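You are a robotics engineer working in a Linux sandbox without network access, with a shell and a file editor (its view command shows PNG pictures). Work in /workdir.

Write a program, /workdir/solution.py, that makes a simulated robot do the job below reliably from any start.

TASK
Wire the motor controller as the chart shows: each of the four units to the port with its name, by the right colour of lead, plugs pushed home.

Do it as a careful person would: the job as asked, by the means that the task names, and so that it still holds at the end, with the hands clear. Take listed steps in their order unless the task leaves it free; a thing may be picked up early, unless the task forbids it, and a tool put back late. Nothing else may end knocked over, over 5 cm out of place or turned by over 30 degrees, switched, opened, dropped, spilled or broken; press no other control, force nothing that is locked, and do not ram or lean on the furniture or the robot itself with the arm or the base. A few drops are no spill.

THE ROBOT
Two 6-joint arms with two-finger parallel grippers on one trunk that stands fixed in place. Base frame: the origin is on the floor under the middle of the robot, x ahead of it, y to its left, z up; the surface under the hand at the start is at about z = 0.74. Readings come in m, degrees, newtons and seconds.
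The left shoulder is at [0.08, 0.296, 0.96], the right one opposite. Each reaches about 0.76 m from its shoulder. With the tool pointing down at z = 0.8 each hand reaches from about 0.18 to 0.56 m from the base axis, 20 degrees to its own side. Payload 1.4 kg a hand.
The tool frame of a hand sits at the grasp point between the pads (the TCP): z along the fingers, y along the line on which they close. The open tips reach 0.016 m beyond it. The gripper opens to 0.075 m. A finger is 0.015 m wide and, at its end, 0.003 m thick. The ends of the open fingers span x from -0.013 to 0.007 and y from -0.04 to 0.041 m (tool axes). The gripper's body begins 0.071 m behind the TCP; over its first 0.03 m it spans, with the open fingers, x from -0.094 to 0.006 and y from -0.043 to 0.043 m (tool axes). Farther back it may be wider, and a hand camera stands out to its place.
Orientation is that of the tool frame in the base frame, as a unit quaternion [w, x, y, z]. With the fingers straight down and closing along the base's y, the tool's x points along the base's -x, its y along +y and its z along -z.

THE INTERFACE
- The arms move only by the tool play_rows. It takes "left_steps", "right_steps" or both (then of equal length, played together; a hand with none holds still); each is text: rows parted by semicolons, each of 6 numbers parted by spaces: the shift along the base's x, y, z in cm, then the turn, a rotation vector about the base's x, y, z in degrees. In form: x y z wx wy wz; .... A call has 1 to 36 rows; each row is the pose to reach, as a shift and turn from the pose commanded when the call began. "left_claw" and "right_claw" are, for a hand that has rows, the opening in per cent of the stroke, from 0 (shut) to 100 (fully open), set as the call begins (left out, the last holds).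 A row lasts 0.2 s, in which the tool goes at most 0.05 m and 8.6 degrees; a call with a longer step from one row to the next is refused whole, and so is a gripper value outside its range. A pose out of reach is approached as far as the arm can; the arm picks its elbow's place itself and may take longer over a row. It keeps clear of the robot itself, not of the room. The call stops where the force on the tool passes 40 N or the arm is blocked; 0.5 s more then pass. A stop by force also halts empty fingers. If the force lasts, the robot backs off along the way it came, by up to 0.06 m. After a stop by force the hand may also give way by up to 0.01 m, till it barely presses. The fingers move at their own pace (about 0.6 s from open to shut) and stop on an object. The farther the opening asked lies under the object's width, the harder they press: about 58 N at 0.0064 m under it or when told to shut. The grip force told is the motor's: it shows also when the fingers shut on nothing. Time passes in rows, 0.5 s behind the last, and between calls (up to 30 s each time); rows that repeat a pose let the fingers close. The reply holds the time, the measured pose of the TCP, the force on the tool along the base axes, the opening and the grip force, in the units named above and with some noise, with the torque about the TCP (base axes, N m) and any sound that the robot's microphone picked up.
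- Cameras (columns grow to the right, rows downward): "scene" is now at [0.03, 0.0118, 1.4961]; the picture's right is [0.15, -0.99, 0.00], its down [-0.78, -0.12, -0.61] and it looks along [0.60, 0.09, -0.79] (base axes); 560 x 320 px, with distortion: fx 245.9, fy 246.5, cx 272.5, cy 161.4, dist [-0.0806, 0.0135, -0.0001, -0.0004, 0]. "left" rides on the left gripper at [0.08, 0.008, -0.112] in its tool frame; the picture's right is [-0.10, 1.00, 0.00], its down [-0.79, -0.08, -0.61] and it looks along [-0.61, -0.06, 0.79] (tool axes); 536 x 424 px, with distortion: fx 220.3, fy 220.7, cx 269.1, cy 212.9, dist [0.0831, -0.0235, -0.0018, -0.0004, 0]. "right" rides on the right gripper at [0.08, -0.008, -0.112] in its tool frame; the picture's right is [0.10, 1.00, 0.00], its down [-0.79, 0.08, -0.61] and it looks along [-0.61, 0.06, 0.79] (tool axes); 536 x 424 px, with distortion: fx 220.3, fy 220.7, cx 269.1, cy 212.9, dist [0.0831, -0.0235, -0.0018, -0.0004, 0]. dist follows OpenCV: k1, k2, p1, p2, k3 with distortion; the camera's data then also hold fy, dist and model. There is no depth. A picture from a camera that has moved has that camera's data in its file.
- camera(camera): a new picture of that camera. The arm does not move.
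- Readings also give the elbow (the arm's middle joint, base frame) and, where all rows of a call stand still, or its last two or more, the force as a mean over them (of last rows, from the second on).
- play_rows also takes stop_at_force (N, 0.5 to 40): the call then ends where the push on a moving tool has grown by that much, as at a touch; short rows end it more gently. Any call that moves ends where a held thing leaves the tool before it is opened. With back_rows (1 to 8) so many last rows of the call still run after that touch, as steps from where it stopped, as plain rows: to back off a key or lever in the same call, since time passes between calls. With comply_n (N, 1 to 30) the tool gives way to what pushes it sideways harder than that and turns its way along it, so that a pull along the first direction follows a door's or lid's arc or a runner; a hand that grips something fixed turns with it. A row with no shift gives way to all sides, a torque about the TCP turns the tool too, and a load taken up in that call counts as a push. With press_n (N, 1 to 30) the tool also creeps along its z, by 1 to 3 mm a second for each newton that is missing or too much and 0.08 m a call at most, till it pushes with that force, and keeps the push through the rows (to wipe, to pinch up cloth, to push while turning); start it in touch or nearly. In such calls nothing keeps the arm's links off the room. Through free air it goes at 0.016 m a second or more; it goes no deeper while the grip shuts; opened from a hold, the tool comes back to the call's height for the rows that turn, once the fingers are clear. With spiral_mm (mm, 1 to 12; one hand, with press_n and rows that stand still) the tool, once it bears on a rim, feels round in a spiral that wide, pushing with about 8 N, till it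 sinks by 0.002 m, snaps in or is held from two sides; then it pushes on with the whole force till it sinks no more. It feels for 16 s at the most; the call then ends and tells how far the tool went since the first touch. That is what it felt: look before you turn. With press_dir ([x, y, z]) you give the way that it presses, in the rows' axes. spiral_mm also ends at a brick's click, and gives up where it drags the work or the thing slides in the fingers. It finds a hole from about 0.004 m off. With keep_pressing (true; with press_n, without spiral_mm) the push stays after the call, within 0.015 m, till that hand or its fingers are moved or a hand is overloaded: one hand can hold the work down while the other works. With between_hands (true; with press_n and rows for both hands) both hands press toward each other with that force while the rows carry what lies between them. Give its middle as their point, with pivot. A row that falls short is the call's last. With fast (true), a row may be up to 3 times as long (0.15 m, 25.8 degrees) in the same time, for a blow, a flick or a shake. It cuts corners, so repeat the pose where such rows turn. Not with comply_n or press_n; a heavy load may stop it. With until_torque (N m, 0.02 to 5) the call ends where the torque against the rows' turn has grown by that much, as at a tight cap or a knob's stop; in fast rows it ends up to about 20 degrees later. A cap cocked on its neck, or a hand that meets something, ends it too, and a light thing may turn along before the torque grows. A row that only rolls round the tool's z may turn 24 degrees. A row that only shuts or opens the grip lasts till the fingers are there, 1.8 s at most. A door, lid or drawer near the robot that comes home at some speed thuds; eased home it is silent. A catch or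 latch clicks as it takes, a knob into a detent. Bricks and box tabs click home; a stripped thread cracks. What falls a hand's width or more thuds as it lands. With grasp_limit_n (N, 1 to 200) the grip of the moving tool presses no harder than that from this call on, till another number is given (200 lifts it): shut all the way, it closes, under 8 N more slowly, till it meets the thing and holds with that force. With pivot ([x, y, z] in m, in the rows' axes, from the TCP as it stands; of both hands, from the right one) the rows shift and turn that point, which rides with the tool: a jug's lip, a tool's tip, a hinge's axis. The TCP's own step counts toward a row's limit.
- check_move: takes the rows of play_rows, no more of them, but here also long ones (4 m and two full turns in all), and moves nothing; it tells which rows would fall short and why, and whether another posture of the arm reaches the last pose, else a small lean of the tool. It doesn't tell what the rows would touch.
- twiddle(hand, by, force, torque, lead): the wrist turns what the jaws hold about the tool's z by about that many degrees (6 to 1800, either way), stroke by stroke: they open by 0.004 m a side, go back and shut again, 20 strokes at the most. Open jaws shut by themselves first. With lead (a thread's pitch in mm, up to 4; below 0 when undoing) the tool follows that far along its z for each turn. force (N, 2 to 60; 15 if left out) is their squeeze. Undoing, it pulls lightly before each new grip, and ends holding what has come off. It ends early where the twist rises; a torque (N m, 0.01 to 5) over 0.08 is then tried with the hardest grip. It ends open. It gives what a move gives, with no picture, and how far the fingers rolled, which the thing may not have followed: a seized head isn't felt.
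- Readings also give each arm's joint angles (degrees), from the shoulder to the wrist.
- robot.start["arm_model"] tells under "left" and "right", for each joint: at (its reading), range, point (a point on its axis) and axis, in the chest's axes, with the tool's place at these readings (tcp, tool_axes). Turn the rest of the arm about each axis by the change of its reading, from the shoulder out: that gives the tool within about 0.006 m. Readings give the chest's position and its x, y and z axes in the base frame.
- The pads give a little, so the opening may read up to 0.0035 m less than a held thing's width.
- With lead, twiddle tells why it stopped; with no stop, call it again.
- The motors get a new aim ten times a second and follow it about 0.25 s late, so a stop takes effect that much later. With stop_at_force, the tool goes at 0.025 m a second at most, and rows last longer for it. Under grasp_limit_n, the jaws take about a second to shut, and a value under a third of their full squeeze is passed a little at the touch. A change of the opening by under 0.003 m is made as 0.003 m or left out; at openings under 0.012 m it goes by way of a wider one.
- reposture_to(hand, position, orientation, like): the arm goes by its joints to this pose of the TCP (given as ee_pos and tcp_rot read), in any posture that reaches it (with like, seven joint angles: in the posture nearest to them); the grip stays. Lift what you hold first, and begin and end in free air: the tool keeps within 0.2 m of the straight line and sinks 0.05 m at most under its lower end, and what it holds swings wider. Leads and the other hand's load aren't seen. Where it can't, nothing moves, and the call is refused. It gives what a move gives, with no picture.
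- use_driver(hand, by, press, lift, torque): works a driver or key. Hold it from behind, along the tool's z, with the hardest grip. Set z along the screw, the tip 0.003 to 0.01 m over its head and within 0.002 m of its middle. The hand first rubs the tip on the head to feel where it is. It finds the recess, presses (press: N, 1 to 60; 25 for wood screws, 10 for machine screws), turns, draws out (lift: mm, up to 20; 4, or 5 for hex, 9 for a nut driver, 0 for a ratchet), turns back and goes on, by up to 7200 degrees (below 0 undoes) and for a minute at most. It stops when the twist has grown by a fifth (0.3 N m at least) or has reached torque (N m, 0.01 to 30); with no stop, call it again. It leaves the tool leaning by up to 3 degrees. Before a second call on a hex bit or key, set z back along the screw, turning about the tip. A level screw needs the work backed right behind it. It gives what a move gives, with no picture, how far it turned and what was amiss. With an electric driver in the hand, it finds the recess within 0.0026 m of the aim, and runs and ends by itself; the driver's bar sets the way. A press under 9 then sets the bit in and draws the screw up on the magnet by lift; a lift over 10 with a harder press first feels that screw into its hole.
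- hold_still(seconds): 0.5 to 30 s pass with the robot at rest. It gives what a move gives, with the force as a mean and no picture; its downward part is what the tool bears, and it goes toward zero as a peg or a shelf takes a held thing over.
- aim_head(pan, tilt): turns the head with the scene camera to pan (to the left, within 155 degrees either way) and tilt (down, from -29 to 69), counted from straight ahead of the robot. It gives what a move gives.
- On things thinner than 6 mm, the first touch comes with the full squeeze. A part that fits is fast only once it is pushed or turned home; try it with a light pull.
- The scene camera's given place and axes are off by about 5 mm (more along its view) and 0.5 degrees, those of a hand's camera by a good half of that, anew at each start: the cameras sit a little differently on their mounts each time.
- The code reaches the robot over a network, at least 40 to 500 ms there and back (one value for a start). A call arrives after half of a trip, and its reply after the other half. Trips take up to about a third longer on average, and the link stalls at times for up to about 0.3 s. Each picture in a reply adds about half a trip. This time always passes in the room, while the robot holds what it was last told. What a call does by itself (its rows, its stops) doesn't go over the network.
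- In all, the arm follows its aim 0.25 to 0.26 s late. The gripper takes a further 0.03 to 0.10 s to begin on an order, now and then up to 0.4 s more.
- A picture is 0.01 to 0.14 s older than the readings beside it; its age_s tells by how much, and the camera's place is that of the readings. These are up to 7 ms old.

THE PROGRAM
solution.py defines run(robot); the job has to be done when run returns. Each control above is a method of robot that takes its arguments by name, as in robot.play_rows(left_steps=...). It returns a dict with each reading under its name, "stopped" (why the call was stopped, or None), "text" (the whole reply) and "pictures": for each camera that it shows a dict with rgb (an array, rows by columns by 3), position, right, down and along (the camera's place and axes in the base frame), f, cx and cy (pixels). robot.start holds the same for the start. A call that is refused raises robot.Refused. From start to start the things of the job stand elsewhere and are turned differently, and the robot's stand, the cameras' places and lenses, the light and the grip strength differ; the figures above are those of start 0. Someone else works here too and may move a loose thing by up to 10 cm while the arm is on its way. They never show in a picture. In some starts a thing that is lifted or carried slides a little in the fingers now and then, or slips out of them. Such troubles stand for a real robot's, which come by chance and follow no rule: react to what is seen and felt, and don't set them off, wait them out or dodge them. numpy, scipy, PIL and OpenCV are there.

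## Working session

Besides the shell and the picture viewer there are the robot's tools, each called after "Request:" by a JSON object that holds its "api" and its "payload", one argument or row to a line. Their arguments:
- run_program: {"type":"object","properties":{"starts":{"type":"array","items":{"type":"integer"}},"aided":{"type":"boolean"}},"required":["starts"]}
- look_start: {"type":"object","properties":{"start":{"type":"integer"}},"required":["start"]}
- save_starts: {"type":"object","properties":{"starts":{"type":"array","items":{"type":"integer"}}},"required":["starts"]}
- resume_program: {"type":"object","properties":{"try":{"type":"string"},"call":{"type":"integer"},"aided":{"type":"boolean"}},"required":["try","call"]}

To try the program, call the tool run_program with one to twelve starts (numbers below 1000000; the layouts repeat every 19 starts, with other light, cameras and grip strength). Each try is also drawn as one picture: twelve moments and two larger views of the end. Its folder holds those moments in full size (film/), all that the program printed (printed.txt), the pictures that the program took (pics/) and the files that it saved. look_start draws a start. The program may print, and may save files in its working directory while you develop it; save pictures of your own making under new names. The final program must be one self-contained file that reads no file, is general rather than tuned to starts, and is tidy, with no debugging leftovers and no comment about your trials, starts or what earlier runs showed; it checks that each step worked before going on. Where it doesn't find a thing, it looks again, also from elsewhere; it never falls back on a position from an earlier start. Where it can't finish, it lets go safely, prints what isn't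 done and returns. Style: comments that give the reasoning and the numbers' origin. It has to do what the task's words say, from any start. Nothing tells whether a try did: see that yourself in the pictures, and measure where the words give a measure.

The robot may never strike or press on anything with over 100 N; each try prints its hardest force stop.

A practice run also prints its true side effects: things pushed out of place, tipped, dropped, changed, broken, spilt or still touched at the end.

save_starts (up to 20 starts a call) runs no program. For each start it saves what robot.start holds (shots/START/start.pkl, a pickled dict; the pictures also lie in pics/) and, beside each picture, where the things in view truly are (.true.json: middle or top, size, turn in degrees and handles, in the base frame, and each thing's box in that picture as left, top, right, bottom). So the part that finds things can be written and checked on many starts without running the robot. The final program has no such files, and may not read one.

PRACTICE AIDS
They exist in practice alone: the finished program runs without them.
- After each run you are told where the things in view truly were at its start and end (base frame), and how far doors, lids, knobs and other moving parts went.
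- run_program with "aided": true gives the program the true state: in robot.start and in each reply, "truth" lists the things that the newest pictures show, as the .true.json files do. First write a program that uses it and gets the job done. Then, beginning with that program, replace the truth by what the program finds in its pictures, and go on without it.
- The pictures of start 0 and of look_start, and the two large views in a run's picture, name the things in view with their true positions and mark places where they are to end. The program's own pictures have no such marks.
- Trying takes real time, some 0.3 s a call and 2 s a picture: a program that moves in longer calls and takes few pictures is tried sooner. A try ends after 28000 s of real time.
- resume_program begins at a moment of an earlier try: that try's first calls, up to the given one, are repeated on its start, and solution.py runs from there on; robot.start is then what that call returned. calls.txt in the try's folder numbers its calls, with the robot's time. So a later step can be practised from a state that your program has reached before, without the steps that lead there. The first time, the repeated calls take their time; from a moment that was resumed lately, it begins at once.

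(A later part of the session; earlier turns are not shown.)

Request:
{"api": "run_program", "payload": {
  "starts": [67,68,69,70,71,72,73,74,75,80],
  "aided": true
}}

```text
start 67: the program ran to its end; ended at 1006 s after 487 calls; force stops 0; side effects: none; picture: runs/044_start67/film.png
truly, at the start (base frame, m): yellow lead middle [0.428, -0.15, 0.743]; yellow plug middle [0.496, 0.095, 0.747], turned -50.0 degrees; yellow plug middle [0.425, -0.413, 0.747], turned 173.0 degrees; red lead middle [0.343, -0.172, 0.743]; red plug middle [0.321, 0.092, 0.747], turned 20.0 degrees; red plug middle [0.369, -0.436, 0.747], turned 176.0 degrees; blue lead middle [0.401, 0.078, 0.743]; blue plug middle [0.437, 0.34, 0.747], turned 36.0 degrees; blue plug middle [0.379, -0.185, 0.747], turned 41.0 degrees; green lead middle [0.424, -0.03, 0.746]; green plug middle [0.373, 0.215, 0.747], turned 23.0 degrees; green plug middle [0.321, -0.24, 0.748], turned 119.0 degrees
truly, at the end (base frame, m): yellow lead middle [0.532, 0.074, 0.834]; yellow plug middle [0.527, 0.259, 0.791], turned -101.0 degrees; yellow plug middle [0.533, -0.014, 0.815], turned -148.0 degrees; red lead middle [0.525, -0.131, 0.86]; red plug middle [0.533, 0.038, 0.815], turned 110.0 degrees; red plug middle [0.527, -0.33, 0.805], turned 177.0 degrees; blue lead middle [0.606, 0.018, 0.86]; blue plug middle [0.527, 0.157, 0.785], turned -15.0 degrees; blue plug middle [0.533, -0.118, 0.815], turned 171.0 degrees; green lead middle [0.502, -0.086, 0.811]; green plug middle [0.533, -0.066, 0.815], turned 54.0 degrees; green plug middle [0.527, -0.23, 0.795], turned -20.0 degrees
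All eight plugs are home.

start 68: the program ran to its end; ended at 677 s after 422 calls; force stops 0; side effects: none; picture: runs/044_start68/film.png
truly, at the start (base frame, m): yellow lead middle [0.392, -0.048, 0.744]; yellow plug middle [0.382, 0.21, 0.747], turned -10.0 degrees; yellow plug middle [0.424, -0.309, 0.747], turned 176.0 degrees; red lead middle [0.327, -0.052, 0.743]; red plug middle [0.276, 0.208, 0.747], turned -179.0 degrees; red plug middle [0.378, -0.311, 0.747], turned 19.0 degrees; blue lead middle [0.4, 0.109, 0.744]; blue plug middle [0.454, 0.352, 0.747], turned 17.0 degrees; blue plug middle [0.361, -0.131, 0.747], turned -163.0 degrees; green lead middle [0.377, 0.03, 0.744]; green plug middle [0.409, 0.29, 0.747], turned 168.0 degrees; green plug middle [0.384, -0.232, 0.747], turned 10.0 degrees
truly, at the end (base frame, m): yellow lead middle [0.591, 0.156, 0.819]; yellow plug middle [0.528, 0.31, 0.79], turned -91.0 degrees; yellow plug middle [0.533, 0.036, 0.815], turned -146.0 degrees; red lead middle [0.548, -0.114, 0.875]; red plug middle [0.533, 0.088, 0.815], turned -23.0 degrees; red plug middle [0.527, -0.28, 0.805], turned 149.0 degrees; blue lead middle [0.547, 0.053, 0.828]; blue plug middle [0.527, 0.207, 0.785], turned -14.0 degrees; blue plug middle [0.533, -0.068, 0.815], turned 152.0 degrees; green lead middle [0.485, -0.058, 0.798]; green plug middle [0.533, -0.016, 0.815], turned -33.0 degrees; green plug middle [0.527, -0.18, 0.795], turned -175.0 degrees
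All eight plugs are home.

start 69: the program ran to its end; ended at 728 s after 405 calls; force stops 0; side effects: none; picture: runs/044_start69/film.png
truly, at the start (base frame, m): yellow lead middle [0.405, 0.047, 0.743]; yellow plug middle [0.4, 0.312, 0.747], turned 173.0 degrees; yellow plug middle [0.409, -0.217, 0.747], turned 9.0 degrees; red lead middle [0.299, -0.015, 0.743]; red plug middle [0.313, 0.249, 0.747], turned 169.0 degrees; red plug middle [0.286, -0.28, 0.747], turned 5.0 degrees; blue lead middle [0.351, 0.032, 0.743]; blue plug middle [0.356, 0.297, 0.747], turned 7.0 degrees; blue plug middle [0.347, -0.233, 0.747], turned 171.0 degrees; green lead middle [0.441, 0.04, 0.743]; green plug middle [0.441, 0.305, 0.747], turned 8.0 degrees; green plug middle [0.441, -0.225, 0.747], turned 8.0 degrees
truly, at the end (base frame, m): yellow lead middle [0.604, 0.179, 0.879]; yellow plug middle [0.527, 0.31, 0.79], turned -30.0 degrees; yellow plug middle [0.533, 0.036, 0.815], turned -146.0 degrees; red lead middle [0.572, -0.109, 0.891]; red plug middle [0.533, 0.088, 0.815], turned -25.0 degrees; red plug middle [0.528, -0.28, 0.806], turned 150.0 degrees; blue lead middle [0.507, 0.077, 0.8]; blue plug middle [0.527, 0.207, 0.785], turned 19.0 degrees; blue plug middle [0.533, -0.068, 0.815], turned -156.0 degrees; green lead middle [0.549, -0.043, 0.841]; green plug middle [0.533, -0.016, 0.815], turned -36.0 degrees; green plug middle [0.527, -0.18, 0.795], turned 24.0 degrees
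All eight plugs are home.

start 70: the program ran to its end; ended at 757 s after 472 calls; force stops 0; side effects: none; picture: runs/044_start70/film.png
truly, at the start (base frame, m): yellow lead middle [0.409, 0.153, 0.743]; yellow plug middle [0.402, 0.415, 0.747], turned 5.0 degrees; yellow plug middle [0.395, -0.107, 0.747], turned 176.0 degrees; red lead middle [0.318, 0.041, 0.743]; red plug middle [0.334, 0.305, 0.747], turned 168.0 degrees; red plug middle [0.303, -0.223, 0.747], turned 5.0 degrees; blue lead middle [0.417, -0.028, 0.744]; blue plug middle [0.369, 0.231, 0.747], turned -180.0 degrees; blue plug middle [0.46, -0.288, 0.747], turned 17.0 degrees; green lead middle [0.447, 0.12, 0.744]; green plug middle [0.433, 0.384, 0.747], turned 9.0 degrees; green plug middle [0.48, -0.142, 0.753], turned -90.0 degrees; wiring chart middle [0.734, -0.035, 0.873], turned -82.0 degrees
truly, at the end (base frame, m): yellow lead middle [0.496, 0.21, 0.797]; yellow plug middle [0.527, 0.36, 0.79], turned 5.0 degrees; yellow plug middle [0.533, 0.086, 0.815], turned -149.0 degrees; red lead middle [0.571, -0.06, 0.89]; red plug middle [0.533, 0.138, 0.815], turned -21.0 degrees; red plug middle [0.527, -0.23, 0.805], turned 156.0 degrees; blue lead middle [0.512, 0.097, 0.82]; blue plug middle [0.528, 0.257, 0.785], turned -96.0 degrees; blue plug middle [0.533, -0.019, 0.815], turned -144.0 degrees; green lead middle [0.539, 0.008, 0.839]; green plug middle [0.527, -0.13, 0.795], turned 101.0 degrees
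All eight plugs are home.

start 71: the program ran to its end; ended at 682 s after 416 calls; force stops 0; side effects: none; picture: runs/044_start71/film.png
truly, at the start (base frame, m): yellow lead middle [0.402, -0.027, 0.743]; yellow plug middle [0.397, 0.238, 0.747], turned 173.0 degrees; yellow plug middle [0.407, -0.292, 0.747], turned 9.0 degrees; red lead middle [0.288, 0.023, 0.743]; red plug middle [0.285, 0.287, 0.747], turned 172.0 degrees; red plug middle [0.293, -0.242, 0.747], turned 9.0 degrees; blue lead middle [0.333, 0.14, 0.743]; blue plug middle [0.313, 0.404, 0.747], turned 13.0 degrees; blue plug middle [0.355, -0.124, 0.747], turned 176.0 degrees; green lead middle [0.426, 0.071, 0.743]; green plug middle [0.435, 0.336, 0.747], turned 6.0 degrees; green plug middle [0.417, -0.194, 0.747], turned 6.0 degrees; wiring chart middle [0.767, 0.128, 0.873], turned -97.0 degrees
truly, at the end (base frame, m): yellow lead middle [0.53, 0.18, 0.832]; yellow plug middle [0.528, 0.36, 0.79], turned -173.0 degrees; yellow plug middle [0.533, 0.085, 0.817], turned -151.0 degrees; red lead middle [0.57, -0.058, 0.891]; red plug middle [0.533, 0.138, 0.815], turned -19.0 degrees; red plug middle [0.527, -0.23, 0.805], turned 159.0 degrees; blue lead middle [0.527, 0.088, 0.843]; blue plug middle [0.527, 0.257, 0.785], turned -5.0 degrees; blue plug middle [0.533, -0.018, 0.815], turned 131.0 degrees; green lead middle [0.61, -0.03, 0.854]; green plug middle [0.533, 0.034, 0.815], turned -22.0 degrees; green plug middle [0.527, -0.13, 0.795], turned -78.0 degrees
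All eight plugs are home.

start 72: the program ran to its end; ended at 780 s after 464 calls; force stops 0; side effects: none; picture: runs/044_start72/film.png
truly, at the start (base frame, m): yellow lead middle [0.388, -0.107, 0.743]; yellow plug middle [0.41, 0.157, 0.747], turned 7.0 degrees; yellow plug middle [0.368, -0.371, 0.747], turned 4.0 degrees; red lead middle [0.299, -0.082, 0.743]; red plug middle [0.29, 0.183, 0.747], turned 174.0 degrees; red plug middle [0.309, -0.346, 0.747], turned 10.0 degrees; blue lead middle [0.357, 0.012, 0.743]; blue plug middle [0.349, 0.276, 0.747], turned 10.0 degrees; blue plug middle [0.365, -0.253, 0.747], turned 174.0 degrees; green lead middle [0.41, 0.011, 0.743]; green plug middle [0.391, 0.275, 0.747], turned 12.0 degrees; green plug middle [0.428, -0.253, 0.747], turned 12.0 degrees
truly, at the end (base frame, m): yellow lead middle [0.523, 0.079, 0.833]; yellow plug middle [0.527, 0.26, 0.79], turned -5.0 degrees; yellow plug middle [0.533, -0.014, 0.815], turned -150.0 degrees; red lead middle [0.549, -0.165, 0.877]; red plug middle [0.533, 0.038, 0.815], turned -28.0 degrees; red plug middle [0.527, -0.33, 0.805], turned 143.0 degrees; blue lead middle [0.493, 0.01, 0.813]; blue plug middle [0.527, 0.157, 0.785], turned -17.0 degrees; blue plug middle [0.533, -0.118, 0.815], turned 137.0 degrees; green lead middle [0.535, -0.098, 0.833]; green plug middle [0.533, -0.066, 0.815], turned -36.0 degrees; green plug middle [0.527, -0.23, 0.795], turned -51.0 degrees
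All eight plugs are home.

start 73: the program ran to its end; ended at 886 s after 490 calls; force stops 0; side effects: none; picture: runs/044_start73/film.png
truly, at the start (base frame, m): yellow lead middle [0.403, -0.094, 0.744]; yellow plug middle [0.493, 0.147, 0.747], turned 137.0 degrees; yellow plug middle [0.37, -0.355, 0.747], turned 3.0 degrees; red lead middle [0.328, 0.109, 0.744]; red plug middle [0.321, 0.374, 0.747], turned 8.0 degrees; red plug middle [0.372, -0.15, 0.747], turned -168.0 degrees; blue lead middle [0.335, -0.041, 0.743]; blue plug middle [0.376, 0.221, 0.747], turned 0.0 degrees; blue plug middle [0.295, -0.303, 0.747], turned 161.0 degrees; green lead middle [0.413, 0.064, 0.743]; green plug middle [0.409, 0.329, 0.747], turned 9.0 degrees; green plug middle [0.416, -0.2, 0.747], turned 9.0 degrees
truly, at the end (base frame, m): yellow lead middle [0.528, 0.121, 0.831]; yellow plug middle [0.527, 0.309, 0.791], turned -21.0 degrees; yellow plug middle [0.533, 0.036, 0.815], turned -152.0 degrees; red lead middle [0.529, -0.072, 0.831]; red plug middle [0.533, 0.088, 0.815], turned -22.0 degrees; red plug middle [0.528, -0.28, 0.806], turned 11.0 degrees; blue lead middle [0.505, 0.096, 0.808]; blue plug middle [0.527, 0.207, 0.785], turned 170.0 degrees; blue plug middle [0.533, -0.068, 0.815], turned -47.0 degrees; green lead middle [0.515, -0.033, 0.822]; green plug middle [0.533, -0.016, 0.815], turned -31.0 degrees; green plug middle [0.527, -0.18, 0.795], turned 107.0 degrees
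All eight plugs are home.

start 74: the program ran to its end; ended at 979 s after 560 calls; force stops 0; side effects: none; picture: runs/044_start74/film.png
truly, at the start (base frame, m): yellow lead middle [0.388, -0.032, 0.744]; yellow plug middle [0.389, 0.23, 0.747], turned -174.0 degrees; yellow plug middle [0.379, -0.297, 0.747], turned 6.0 degrees; red lead middle [0.321, 0.012, 0.743]; red plug middle [0.311, 0.277, 0.747], turned 174.0 degrees; red plug middle [0.332, -0.253, 0.747], turned 10.0 degrees; blue lead middle [0.396, -0.036, 0.743]; blue plug middle [0.35, 0.223, 0.747], turned 8.0 degrees; blue plug middle [0.445, -0.294, 0.747], turned -178.0 degrees; green lead middle [0.421, 0.08, 0.744]; green plug middle [0.439, 0.343, 0.747], turned 5.0 degrees; green plug middle [0.363, -0.176, 0.747], turned 151.0 degrees
truly, at the end (base frame, m): yellow lead middle [0.514, 0.133, 0.803]; yellow plug middle [0.527, 0.31, 0.79], turned 152.0 degrees; yellow plug middle [0.533, 0.036, 0.815], turned -146.0 degrees; red lead middle [0.505, -0.086, 0.82]; red plug middle [0.533, 0.088, 0.815], turned -23.0 degrees; red plug middle [0.527, -0.28, 0.805], turned 104.0 degrees; blue lead middle [0.502, 0.069, 0.803]; blue plug middle [0.527, 0.207, 0.785], turned -9.0 degrees; blue plug middle [0.533, -0.068, 0.815], turned -153.0 degrees; green lead middle [0.523, -0.035, 0.848]; green plug middle [0.533, -0.016, 0.815], turned 70.0 degrees; green plug middle [0.527, -0.18, 0.796], turned -164.0 degrees
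Setback: the plug does not snap into the WHEEL port.
Setback: the green plug is no longer there.
Setback: the green plug is no longer there.
All eight plugs are home.

start 75: the program ran to its end; ended at 1237 s after 650 calls; force stops 0; side effects: none; picture: runs/044_start75/film.png
truly, at the start (base frame, m): yellow lead middle [0.431, -0.086, 0.743]; yellow plug middle [0.479, 0.174, 0.747], turned 138.0 degrees; yellow plug middle [0.383, -0.347, 0.747], turned -2.0 degrees; red lead middle [0.35, -0.064, 0.743]; red plug middle [0.382, 0.199, 0.747], turned 165.0 degrees; red plug middle [0.319, -0.327, 0.747], turned 1.0 degrees; blue lead middle [0.33, 0.022, 0.743]; blue plug middle [0.361, 0.285, 0.747], turned 2.0 degrees; blue plug middle [0.3, -0.241, 0.747], turned 165.0 degrees; green lead middle [0.426, 0.163, 0.743]; green plug middle [0.41, 0.427, 0.747], turned 11.0 degrees; green plug middle [0.442, -0.102, 0.747], turned -168.0 degrees
truly, at the end (base frame, m): yellow lead middle [0.513, 0.178, 0.813]; yellow plug middle [0.527, 0.359, 0.79], turned -3.0 degrees; yellow plug middle [0.533, 0.086, 0.815], turned -149.0 degrees; red lead middle [0.541, -0.058, 0.884]; red plug middle [0.533, 0.138, 0.815], turned -18.0 degrees; red plug middle [0.527, -0.23, 0.805], turned -174.0 degrees; blue lead middle [0.494, 0.109, 0.8]; blue plug middle [0.527, 0.257, 0.785], turned -12.0 degrees; blue plug middle [0.533, -0.018, 0.815], turned -150.0 degrees; green lead middle [0.548, 0.002, 0.839]; green plug middle [0.533, 0.034, 0.815], turned -28.0 degrees; green plug middle [0.527, -0.13, 0.795], turned -10.0 degrees
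All eight plugs are home.

start 80: the program ran to its end; ended at 912 s after 570 calls; force stops 0; side effects: none; picture: runs/044_start80/film.png
truly, at the start (base frame, m): yellow lead middle [0.412, -0.041, 0.747]; yellow plug middle [0.457, 0.198, 0.748], turned 15.0 degrees; yellow plug middle [0.362, -0.281, 0.747], turned -162.0 degrees; red lead middle [0.384, -0.047, 0.743]; red plug middle [0.341, 0.21, 0.747], turned 6.0 degrees; red plug middle [0.43, -0.305, 0.747], turned 14.0 degrees; blue lead middle [0.459, 0.188, 0.743]; blue plug middle [0.456, 0.453, 0.747], turned 9.0 degrees; blue plug middle [0.463, -0.076, 0.747], turned 173.0 degrees; green lead middle [0.417, 0.075, 0.743]; green plug middle [0.397, 0.339, 0.747], turned 15.0 degrees; green plug middle [0.435, -0.189, 0.747], turned 12.0 degrees
truly, at the end (base frame, m): yellow lead middle [0.532, 0.166, 0.832]; yellow plug middle [0.528, 0.359, 0.791], turned -179.0 degrees; yellow plug middle [0.533, 0.086, 0.815], turned 119.0 degrees; red lead middle [0.58, -0.057, 0.88]; red plug middle [0.533, 0.138, 0.815], turned -19.0 degrees; red plug middle [0.527, -0.23, 0.805], turned 128.0 degrees; blue lead middle [0.509, 0.134, 0.811]; blue plug middle [0.527, 0.257, 0.785], turned -7.0 degrees; blue plug middle [0.533, -0.018, 0.815], turned -75.0 degrees; green lead middle [0.515, -0.005, 0.817]; green plug middle [0.527, -0.13, 0.795], turned -60.0 degrees
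Setback: the fingers closed to 0 mm, not on the blue cable.
All eight plugs are home.
```

```bash
cd /workdir; cp tmp/final_v1.py solution.py; ls; ls runs 2>/dev/null | tail -30; wc -l src/*; cat dev/lg.sh
```

```text
data
dev
pics
runs
shots
solution.py
src
start0
tmp
034_start50
034_start52
035_start50
036_start30
037_start8
038_start50
039_start45
040_start29
041_start46
042_start57
042_start58
042_start59
042_start60
042_start61
042_start62
042_start63
042_start64
042_start65
042_start66
043_start50
044_start67
044_start68
044_start69
044_start70
044_start71
044_start72
044_start73
044_start74
044_start75
044_start80
  182 src/a_geom.py
  339 src/b_vision.py
  200 src/c_arm.py
  193 src/d_plan.py
   86 src/d_push.py
  504 src/e_job.py
 1504 total
# lg.sh RUN from to [grep -v pattern]
awk -v a=$2 -v b=$3 '$1>=a && $1<=b' /workdir/runs/$1/log.txt | grep -v "${4:-XXXX}" | tr -s ' ' | cut -c1-150
```

```bash
cd /workdir; cat src/a_geom.py src/c_arm.py src/d_push.py
```

```text
"""Wire four units to their ports on the motor controller, as the chart shows.

The head camera finds the row of boxes and reads the chart. As the hands lie some degrees from
where they are read, each arm then calibrates itself on the sockets' rings. Lead by lead, each plug
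is taken from the table, stood upright, aimed with both hand cameras, felt into its socket and
pushed till it snaps.

Lengths are in m and angles in degrees; a pose is a 4 x 4 matrix. Unless said otherwise, places are
in the bench frame: on the table under the middle of the four ports, x away from the robot, z up.
"""
from collections import Counter, defaultdict, namedtuple
from contextlib import suppress
from functools import lru_cache
from itertools import chain, islice, permutations, product

import cv2
import numpy as np
from numpy.linalg import inv, norm
from scipy.optimize import least_squares
from scipy.sparse.csgraph import dijkstra
from scipy.spatial import cKDTree
from scipy.spatial.transform import Rotation

# ------------------------------------------------------------------------------------- the parts
# The boxes are screwed down as one rigid row. Its dimensions, and the plug's, were triangulated
# from hand camera pictures; where the row stands is found anew each time.
UNITS = ("LAMP", "KEYS", "WHEEL", "PEDAL")      # names from left to right, on bench and chart alike
PORTS = ("PEDAL", "LAMP", "WHEEL", "KEYS")
SOCKET_NAMES = [name + " unit" for name in UNITS] + [name + " port" for name in PORTS]
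SOCKETS = np.array([(-.0058, .2990, .035), (-.0058, .1962, .030),
                    (-.0058, -.1890, .040), (-.0058, -.2884, .050),
                    (0, .0776, .060), (0, .0259, .060), (0, -.0259, .060), (0, -.0776, .060)])
BOXES = np.array([[(-.045, .269, 0), (.065, .329, .035)],       # two opposite corners: LAMP
                  [(-.045, .157, 0), (.065, .235, .030)],       # KEYS
                  [(-.045, -.218, 0), (.065, -.160, .040)],     # WHEEL
                  [(-.045, -.320, 0), (.065, -.256, .050)],     # PEDAL
                  [(-.045, -.120, 0), (.065, .120, .060)]])     # controller
BOX_REDS = (1.1, .65, .25, .25, .3)             # their red channel, as a share of the table's
BLUE_BOX = UNITS.index("WHEEL")                 # nothing blue shows on it
FITTINGS = np.array([[(.015, .163, .030), (.060, .229, .036)],      # keys and display
                     [(.022, -.211, .040), (.066, -.167, .058)],    # wheel
                     [(.030, .285, .035), (.090, .385, .110)],      # lamp on its neck
                     [(.035, -.120, .060), (.065, .120, .068)]])    # cooling fins
TABS = np.array([[(-.067, y - .011, 0), (-.045, y + .011, .005)] for y in BOXES[:, :, 1].mean(1)])
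SEATED = SOCKETS[:, None] + [(-.008, -.008, 0), (.008, .008, .05)]  # what a plugged-in plug fills
BACKDROP = np.array([(.15, -.6, 0), (.5, .6, .3)])                  # the chart stands in here
TABLE = np.array([(-9, -9, -9), (9, 9, 0)])
TABLE_Z = .74                                   # in the base frame, as the task gives it
# A plug's body is a rounded square bar; its frame lies mid-body, with z toward the pin.
PLUG_RADIUS, PLUG_HALF, PIN_TIP = .007, .0133, .0233
CABLE_LENGTH = .49
SHUT_HAND = np.array([(0, -.2, 1), (-1.1, 1, 1), (1.1, 1, 1)])  # what it hides from its own camera
HUES = {"red": 0, "yellow": 24, "green": 67, "blue": 110}       # OpenCV's scale, 0 to 180

X, Y, Z = np.eye(3)


class Trouble(Exception):
    """A step did not work out."""


# -------------------------------------------------------------------------------------- geometry
def frame(place=(0, 0, 0), turn=(0, 0, 0)):
    """The pose, or stack of poses, with this origin and rotation vector."""
    turn = np.radians(turn)
    pose = np.zeros(turn.shape[:-1] + (4, 4))
    pose[..., :3, :3] = Rotation.from_rotvec(turn).as_matrix()
    pose[..., :3, 3] = place
    pose[..., 3, 3] = 1
    return pose


def apply(pose, points):
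    return np.asarray(points) @ pose[:3, :3].T + pose[:3, 3]


def unit(vector):
    return vector / norm(vector, axis=-1, keepdims=True)


def heading(vector):
    return np.degrees(np.arctan2(vector[1], vector[0]))


def angle(a, b):
    return np.degrees(np.arccos(np.clip(unit(a) @ unit(b), -1, 1)))


def gap(start, end):
    """The shift and the turn that lead from one pose to another, as six numbers."""
    turn = Rotation.from_matrix(end[:3, :3] @ start[:3, :3].T).as_rotvec()
    return np.r_[end[:3, 3] - start[:3, 3], np.degrees(turn)]


def moved(pose, step):
    """The pose after a shift (three numbers), or after a shift and a turn (six)."""
    step = np.r_[step, 0, 0, 0]
    result = frame(turn=step[3:6]) @ pose
    result[:3, 3] = pose[:3, 3] + step[:3]
    return result


def tool_pose(place, yaw, lean, roll=0):
    """Fingers down, then leaning toward the heading yaw and, by roll, to the left of it."""
    return frame(place, yaw * Z) @ frame(turn=roll * X) @ frame(turn=(180 - lean) * Y)


def lying_plug(place, yaw):
    """A level plug whose pin points toward the heading yaw."""
    return frame(place, yaw * Z) @ frame(turn=90 * Y)


def propped(plug, pitch):
    """The plug with its rear end raised by so many degrees, and its lower end on the table."""
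    height = PLUG_RADIUS + PLUG_HALF * np.sin(np.radians(abs(pitch)))
    return lying_plug((*plug[:2, 3], height), heading(plug[:3, 2])) @ frame(turn=pitch * Y)


def grid(*axes):
    return np.stack(np.meshgrid(*axes, indexing="ij"), -1)


def inside(box, points, grow=0):
    return np.all((points > box[0] - grow) & (points < box[1] + grow), -1)


def corners(box, grow=0):
    return grid(*np.transpose([box[0] - grow, box[1] + grow])).reshape(-1, 3)


# ------------------------------------------------------------------------------------ kinematics
# Link lengths and joint ranges as in robot.start["arm_model"], without its fixed third joint.
UPPER_ARM, FOREARM, WRIST, CRANK = .264, .2522, .074, 13.76
FLANGE_TO_TCP = np.array([.044, 0, .1666])
JOINT_LOW = np.array([-148, -88, 35, -88, 2, -118])     # 8 mm short of full stretch
JOINT_HIGH = np.array([173, 118, 175, 88, 178, 118])


def shoulder(side):
    return np.array([.06, .3 * side, .96])


def forward(side, joints):
    """TCP poses (base frame) for rows of joint angles, and the lever of the hand's weight about
    each joint."""
    links = (shoulder(side), .02 * X, UPPER_ARM * Z, FOREARM * Z, WRIST * Z, 0 * Z)
    axes = (-side * Z, Y, Y, Y, -side * X, -side * Z)
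    pose, hinges = np.eye(4), []
    for link, axis, turn in zip(links, axes, (joints - (0, 0, CRANK, -CRANK, 90, 0)).T):
        pose = pose @ frame(link, np.outer(turn, axis))
        hinges.append((pose[:, :3, 3], pose[:, :3, :3] @ axis))
    weight_at = pose[:, :3, 3] + .05 * pose[:, :3, 2]
    levers = [np.cross(weight_at - point, axis)[:, 2] for point, axis in hinges]
    return pose @ frame(FLANGE_TO_TCP), np.transpose(levers)


def inverse(side, pose):
    """Joint angles for a TCP pose (base frame); out of reach, the elbow comes out stretched."""
    flange = apply(pose, -FLANGE_TO_TCP) - shoulder(side)
    swing = np.arctan2(flange[1], flange[0])
    ahead = np.array([np.cos(swing), np.sin(swing), 0])
    tool_x, tool_y, tool_z = pose[:3, :3].T
    pitch = np.arctan2(tool_z @ ahead, tool_z[2]) % (2 * np.pi)
    aside = np.arcsin(np.clip(tool_z[1] * ahead[0] - tool_z[0] * ahead[1], -1, 1))
    out, up = flange @ ahead - .02 - WRIST * np.sin(pitch), flange[2] - WRIST * np.cos(pitch)
    cosine = (out ** 2 + up ** 2 - UPPER_ARM ** 2 - FOREARM ** 2) / (2 * UPPER_ARM * FOREARM)
    bend = np.arccos(np.clip(cosine, -1, 1))
    lift = np.arctan2(out, up) - np.arctan2(FOREARM * np.sin(bend),
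                                            UPPER_ARM + FOREARM * np.cos(bend))
    elbow = bend + np.radians(CRANK)
    unrolled_x = ahead * np.cos(pitch) - Z * np.sin(pitch)
    roll = np.arctan2(unrolled_x @ tool_y, unrolled_x @ tool_x)
    return np.degrees([-side * swing, lift, elbow, pitch - lift - elbow,
                       np.pi / 2 + side * aside, side * roll])


def slopes(function, at, step=1e-3):
    """A function's value and its Jacobian, by differences."""
    value = function(at)
    return value, np.stack([(function(at + d) - value) / step for d in np.eye(len(at)) * step], -1)


# ------------------------------------------------------------------------------------------ arms
# How an arm differs from its readings: the mean and spread of each error, as fitted to camera
# tours over the sockets. They only start the calibration, which finds each arm's own values.
ERROR_MEAN, ERROR_SPREAD = np.transpose([
    (0, 1), (0, .6), (0, .5), (0, 5), (.5, 1.5), (0, 3),        # the joints' zeros
    (1.2, 1), (.5, 1), (2.7, 1.5), (2, 1.5),                    # sag of joints 2 to 5, per m of lever
    (.22, .1), (.22, .1),                                       # play of joints 4 and 5
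    (0, 15), (0, 10), (-10, 6), (0, .4), (-1.5, .5), (0, .5),   # the arm's foot: mm and degrees
    (0, 2), (0, 2), (0, 3), (0, .3), (0, .3), (0, .3)])         # the camera's mount, likewise
JITTER = np.array([.0005] * 3 + [.12] * 3)      # what that model leaves unexplained in one picture
STIFFNESS = np.array([400, 400, 300, 11, 11, 11])       # N m per radian, from deflection under load
STROKE = .075


class Link:
    """Passes calls on to the robot and keeps its latest readings and the sounds it heard."""

    def __init__(self, robot):
        self.robot, self.readings, self.sounds = robot, dict(robot.start), ""

    def call(self, control, **arguments):
        try:
            reply = getattr(self.robot, control)(**arguments)
        except self.robot.Refused as refusal:
            raise Trouble(f"{control} was refused: {refusal}") from refusal
        self.readings.update(reply)
        self.sounds += str(reply.get("heard") or "")
        if reply["stopped"]:
            raise Trouble(reply["stopped"])
        return reply

    def view(self, camera):
        return View(self.call("camera", camera=camera)["pictures"][camera])

    @property
    def latched(self):
        """How many plugs have snapped in and not popped out again."""
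        return self.sounds.count("snap") - self.sounds.count("pop")


class Arm:
    """One arm, steered in the bench frame through a model of its errors that each look refines."""

    def __init__(self, link, name):
        self.link, self.name, self.side = link, name, 1 if name == "left" else -1
        self.mount = inv(self.read_pose()) @ View(link.readings["pictures"][name]).pose
        self.base = np.eye(4)                   # the base in the bench frame, once that is found
        self.errors = np.zeros(len(ERROR_MEAN))         # in spreads from the mean
        self.doubt = np.eye(len(ERROR_MEAN))            # their covariance
        self.sightings = []
        self.opening = STROKE
        self.held = None                        # the pose of a plug in the fingers (tool frame)

    def read(self, key):
        return self.link.readings[self.name + "_" + key]

    def read_pose(self):
        turn = Rotation.from_quat(np.roll(self.read("tcp_rot"), -1)).as_rotvec()
        return frame(self.read("ee_pos"), np.degrees(turn))

    def parts(self, errors):
        zeros, sag, play, foot, mount = np.split(ERROR_MEAN + ERROR_SPREAD * errors, (6, 10, 12, 18))
        pivot = shoulder(self.side)
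        return (zeros, np.r_[0, sag, 0], np.r_[0, 0, 0, play, 0],
                self.base @ frame(pivot + foot[:3] / 1000, foot[3:]) @ frame(-pivot),
                self.mount @ frame(mount[:3] / 1000, mount[3:]))

    def model(self, joints, errors):
        """The true poses of the hand and of its camera for rows of joint readings."""
        zeros, sag, play, foot, mount = self.parts(errors)
        levers = forward(self.side, joints + zeros)[1]
        joints = joints + zeros + sag * levers + play * np.tanh(levers / .012)
        hands = foot @ forward(self.side, joints)[0]
        return hands, hands @ mount

    @property
    def pose(self):
        return self.model(inverse(self.side, self.read_pose())[None], self.errors)[0][0]

    def joints_for(self, poses):
        """Joint readings for some poses; the small sag and play are left to settle()."""
        zeros, _, _, foot, _ = self.parts(self.errors)
        return np.array([inverse(self.side, pose) for pose in inv(foot) @ np.array(poses)]) - zeros

    def reaches(self, *poses, spare=3):
        """Whether some poses are in reach, both as they will be read and as they truly are."""
        true = [inverse(self.side, pose) for pose in inv(self.base) @ np.array(poses)]
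        joints = np.r_[self.joints_for(poses), true]
        return np.all((joints > JOINT_LOW + spare) & (joints < JOINT_HIGH - spare))

    def bearing(self, place):
        return heading(place - apply(self.base, shoulder(self.side)))

    def look(self):
        """A picture with its true pose; the rings in it also improve the calibration."""
        view = self.link.view(self.name)
        joints = inverse(self.side, view.pose @ inv(self.mount))

        def camera(x):
            hands, cameras = self.model(joints[None], x[6:])
            return moved(hands[0], x[:6] * JITTER) @ inv(hands[0]) @ cameras[0]

        def ring_pixels(x):
            return view.project(SOCKETS, camera(x)).ravel()

        state = np.r_[np.zeros(6), self.errors]
        view.pose = camera(state)
        before = view.pose #DBG
        expected, jacobian = slopes(ring_pixels, state)
        by_jitter, by_errors = jacobian[:, :6], jacobian[:, 6:]
        noise = .25 ** 2 * np.eye(len(expected)) + by_jitter @ by_jitter.T
        candidates = [(k, pixel) for k, socket in enumerate(SOCKETS)
                      if angle(view.pose[:3, 3] - socket, Z) < 78       # flatter, the hole is a line
                      and norm(view.pose[:3, 3] - socket) < .4          # farther, it is a dot
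                      for pixel in ring_candidates(view, socket, .04 if self.sightings else .1)]
        view.rings = match_rings(candidates, expected,
                                 2 * noise + by_errors @ self.doubt @ by_errors.T)
        if len(view.rings) < (3 if len(self.sightings) < 3 else 1):     # at first, one may be chance
            view.rings = {}
        if view.rings:
            rows = [2 * socket + k for socket in view.rings for k in (0, 1)]
            pixels, whiten = np.zeros(len(expected)), np.zeros_like(noise)
            pixels[rows] = np.concatenate(list(view.rings.values()))
            whiten[np.ix_(rows, rows)] = inv(np.linalg.cholesky(noise[np.ix_(rows, rows)]))
            self.sightings.append((joints, pixels, whiten))
            self.calibrate(view)
            miss = whiten @ (pixels - ring_pixels(np.r_[np.zeros(6), self.errors]))
            view.pose = camera(np.r_[(whiten @ by_jitter).T @ miss, self.errors])
        spy_view(self, view, before) #DBG
        return view

    def calibrate(self, view):
        """Fit the errors to all rings seen so far; the view only lends its lens."""
        joints, pixels, whiten = map(np.array, zip(*self.sightings))

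        def misses(errors):
            miss = view.project(SOCKETS, self.model(joints, errors)[1]).reshape(pixels.shape) - pixels
            return np.r_[np.einsum("nij,nj->ni", whiten, miss).ravel(), errors]

        fit = least_squares(misses, self.errors, loss="soft_l1", f_scale=3, max_nfev=12, ftol=1e-4)
        self.errors, self.doubt = fit.x, inv(fit.jac.T @ fit.jac)

    def play(self, joints, opening=None):
        """Run through rows of joint angles, the first of which stands for the present command."""
        self.opening = self.opening if opening is None else opening
        poses = forward(self.side, np.asarray(joints))[0]
        for first in range(0, len(poses) - 1, 36):
            rows = [gap(poses[first], pose) * (100, 100, 100, 1, 1, 1)
                    for pose in poses[first + 1:first + 37]]
            steps = "; ".join(" ".join(f"{value:.3f}" for value in row) for row in rows)
            self.link.call("play_rows", **{self.name + "_steps": steps,
                                           self.name + "_claw": 100 * self.opening / STROKE})

    def route(self, start, end, step=.035):
        """Poses one row apart: in a straight line, or by the joints where that leaves the reach."""
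        whole = gap(start, end)
        count = int(max(norm(whole[:3]) / step, norm(whole[3:]) / 7)) + 1
        poses = [moved(start, share * whole) for share in np.linspace(0, 1, count + 1)]
        if self.reaches(*poses, spare=0):
            return poses
        zeros, _, _, foot, _ = self.parts(self.errors)
        first, last = self.joints_for([start, end]) + zeros
        # The inner joints move the tool most, so they count most toward a row's limit.
        count = int(np.abs(last - first) @ (3, 3, 2, 1.2, 1.2, 1.2) / 9) + 1
        return list(foot @ forward(self.side, np.linspace(first, last, count + 1))[0])

    def go(self, goal, step=.035, opening=None):
        if not self.reaches(goal, spare=0):
            raise Trouble(f"out of the {self.name} arm's reach")
        self.play(self.joints_for(self.route(self.pose, goal, step) + [goal]), opening)

    def settle(self, goal, within, step=.01):
        """Go, and correct by the readings what the joints' friction leaves."""
        for _ in range(5):
            self.go(goal, step)
            if norm(gap(self.pose, goal)[:3]) < within:
                return

    def back_off(self, distance):
        """Draw back along the fingers, as far as the arm reaches."""
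        for share in (1, .6, .3):
            if self.reaches(backed(self.pose, share * distance), spare=0):
                return self.go(backed(self.pose, share * distance), .012)

    def grip(self, opening):
        """Set the fingers, wait for them (0.6 s and up to 0.5 s of delay) and tell their width."""
        self.play(self.joints_for([self.pose] * 5), opening)
        return self.read("grip_width")

    def pressing(self, pose, force):
        """The joint command that holds this pose against an upward force.

        The wrist is forty times softer than the elbow, so a command straight down would only tip
        the hand. Here each joint is led by just as much as the force will push it back.
        """
        joints = self.joints_for([pose])[0]
        rise = slopes(lambda q: forward(self.side, q[None])[0][0, 2, 3], joints)[1]
        return joints - np.degrees(np.degrees(rise) * force / STIFFNESS)


# ------------------------------------------------------------------------------------- inserting
class Insertion:
    """The moves of a held plug at its socket; a push lasts from one of them to the next.

    A row is (mm ahead, mm to the left, mm deep, newtons, two tilts). The pin is 10 mm long; rows
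    that go deeper make up for what the joints bend past their readings.
    """

    def __init__(self, arm, socket, yaw):
        self.arm, self.held, self.socket, self.yaw = arm, arm.held, socket, yaw
        self.latched = arm.link.latched
        self.aim, self.row = np.zeros(2), np.zeros(6)

    @property
    def snapped(self):
        return self.arm.link.latched > self.latched

    def hand(self, ahead, left, depth, tilt=(0, 0)):
        return upright(self.held, self.socket, self.yaw, (*(self.aim + (ahead, left)), -depth), tilt)

    def depth(self, plug):
        return 1000 * (SOCKETS[self.socket, 2] - apply(plug, PIN_TIP * Z)[2])

    def off(self): return mm(apply(frame(turn=-self.yaw * Z), apply(self.arm.pose @ self.arm.held, PIN_TIP * Z) - SOCKETS[self.socket])) #DBG
    def play(self, rows):
        self.arm.play([self.arm.pressing(self.hand(*row[:3], row[4:]), row[3])
                       for row in (self.row, *rows)])
        self.row = rows[-1]

    def ramp(self, depth, force, count):
        """Change evenly, over so many rows, to a straight push, and stay for one more. The wrist
        tips by 0.06 degrees a newton more than it reads, which the tilt takes back."""
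        rows = np.linspace(self.row, (0, 0, depth, force, 0, -.06 * force), count + 1)
        self.play([*rows[1:], rows[-1]])

    def rock(self):
        """Lean the plug by two degrees once all round, which frees a pin that binds."""
        self.play([np.add(self.row, (0, 0, 0, 0, 2 * np.sin(turn), 2 * np.cos(turn)))
                   for turn in np.radians(np.arange(-180, 181, 45))] + [self.row] * 2)

    def shed_cables(self, obstacles):
        """Circle with the pin skimming the ring. A cable that lies there, or that the plug has
        carried down under its shoulder, is left outside and will not be pinched."""
        poses = [max((self.hand(r * np.cos(turn), r * np.sin(turn), 0) for r in (11, 9, 7, 5, 0)),
                     key=lambda pose: min(obstacles.clearance([pose], 2 * PLUG_RADIUS), .002))
                 for turn in np.radians(np.arange(0, 391, 30))]
        self.arm.settle(self.hand(0, 0, -1.5), .0015)
        self.arm.play(self.arm.joints_for([self.arm.pose] + poses))

    def feel(self, aim):
        """Friction holds a resting pin on the hole's chamfer, but a sliding one creeps down it: so
        circle inward three times under a light push, and rock."""
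        self.aim, self.row = np.array(aim), (0, 0, -1, 0, 0, 0)
        self.arm.settle(self.hand(*self.row[:3]), .0008)
        self.above = self.off() #DBG
        self.ramp(4, 3, 3)
        spiral = zip(np.r_[np.linspace(4, 1.5, 18), 0], np.radians(60 * np.arange(1, 20)))
        self.play([(-r * np.sin(turn), r * np.cos(turn), 5.5, 5, 0, 0) for r, turn in spiral])
        self.rock()
        self.ramp(7.5, 8, 1)

    def lift(self):
        self.ramp(2, 0, 3)
        self.ramp(-1, 0, 1)

    def drive_home(self):
        """Push ever harder, up to the 25 N that a plug may take. The catch snaps 1.5 mm before the
        end, so a firm, rocking push follows it."""
        for force in (13, 17, 20, 23, 25):
            self.ramp(7 + .4 * force, force, 2)
            if self.snapped:
                self.ramp(17, max(force, 21), 2)
                self.rock()
            if self.snapped or norm(self.arm.read("ft_force")) > 32:    # a wedged pin: keep under 40
                break
        say('  PUSH', force, self.off(), np.round(self.arm.read('ft_force'))) #DBG
        self.ramp(10, 1, 6)                     # ease off, or the hand would jump when it opens
        if not self.snapped:
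            raise Trouble(f"the plug does not snap into the {SOCKET_NAMES[self.socket]}")

    def unplug(self):
        for force in (-8, -12, -16, -20, -24):
            if self.snapped:
                self.ramp(7 + .4 * force, force, 2)
```

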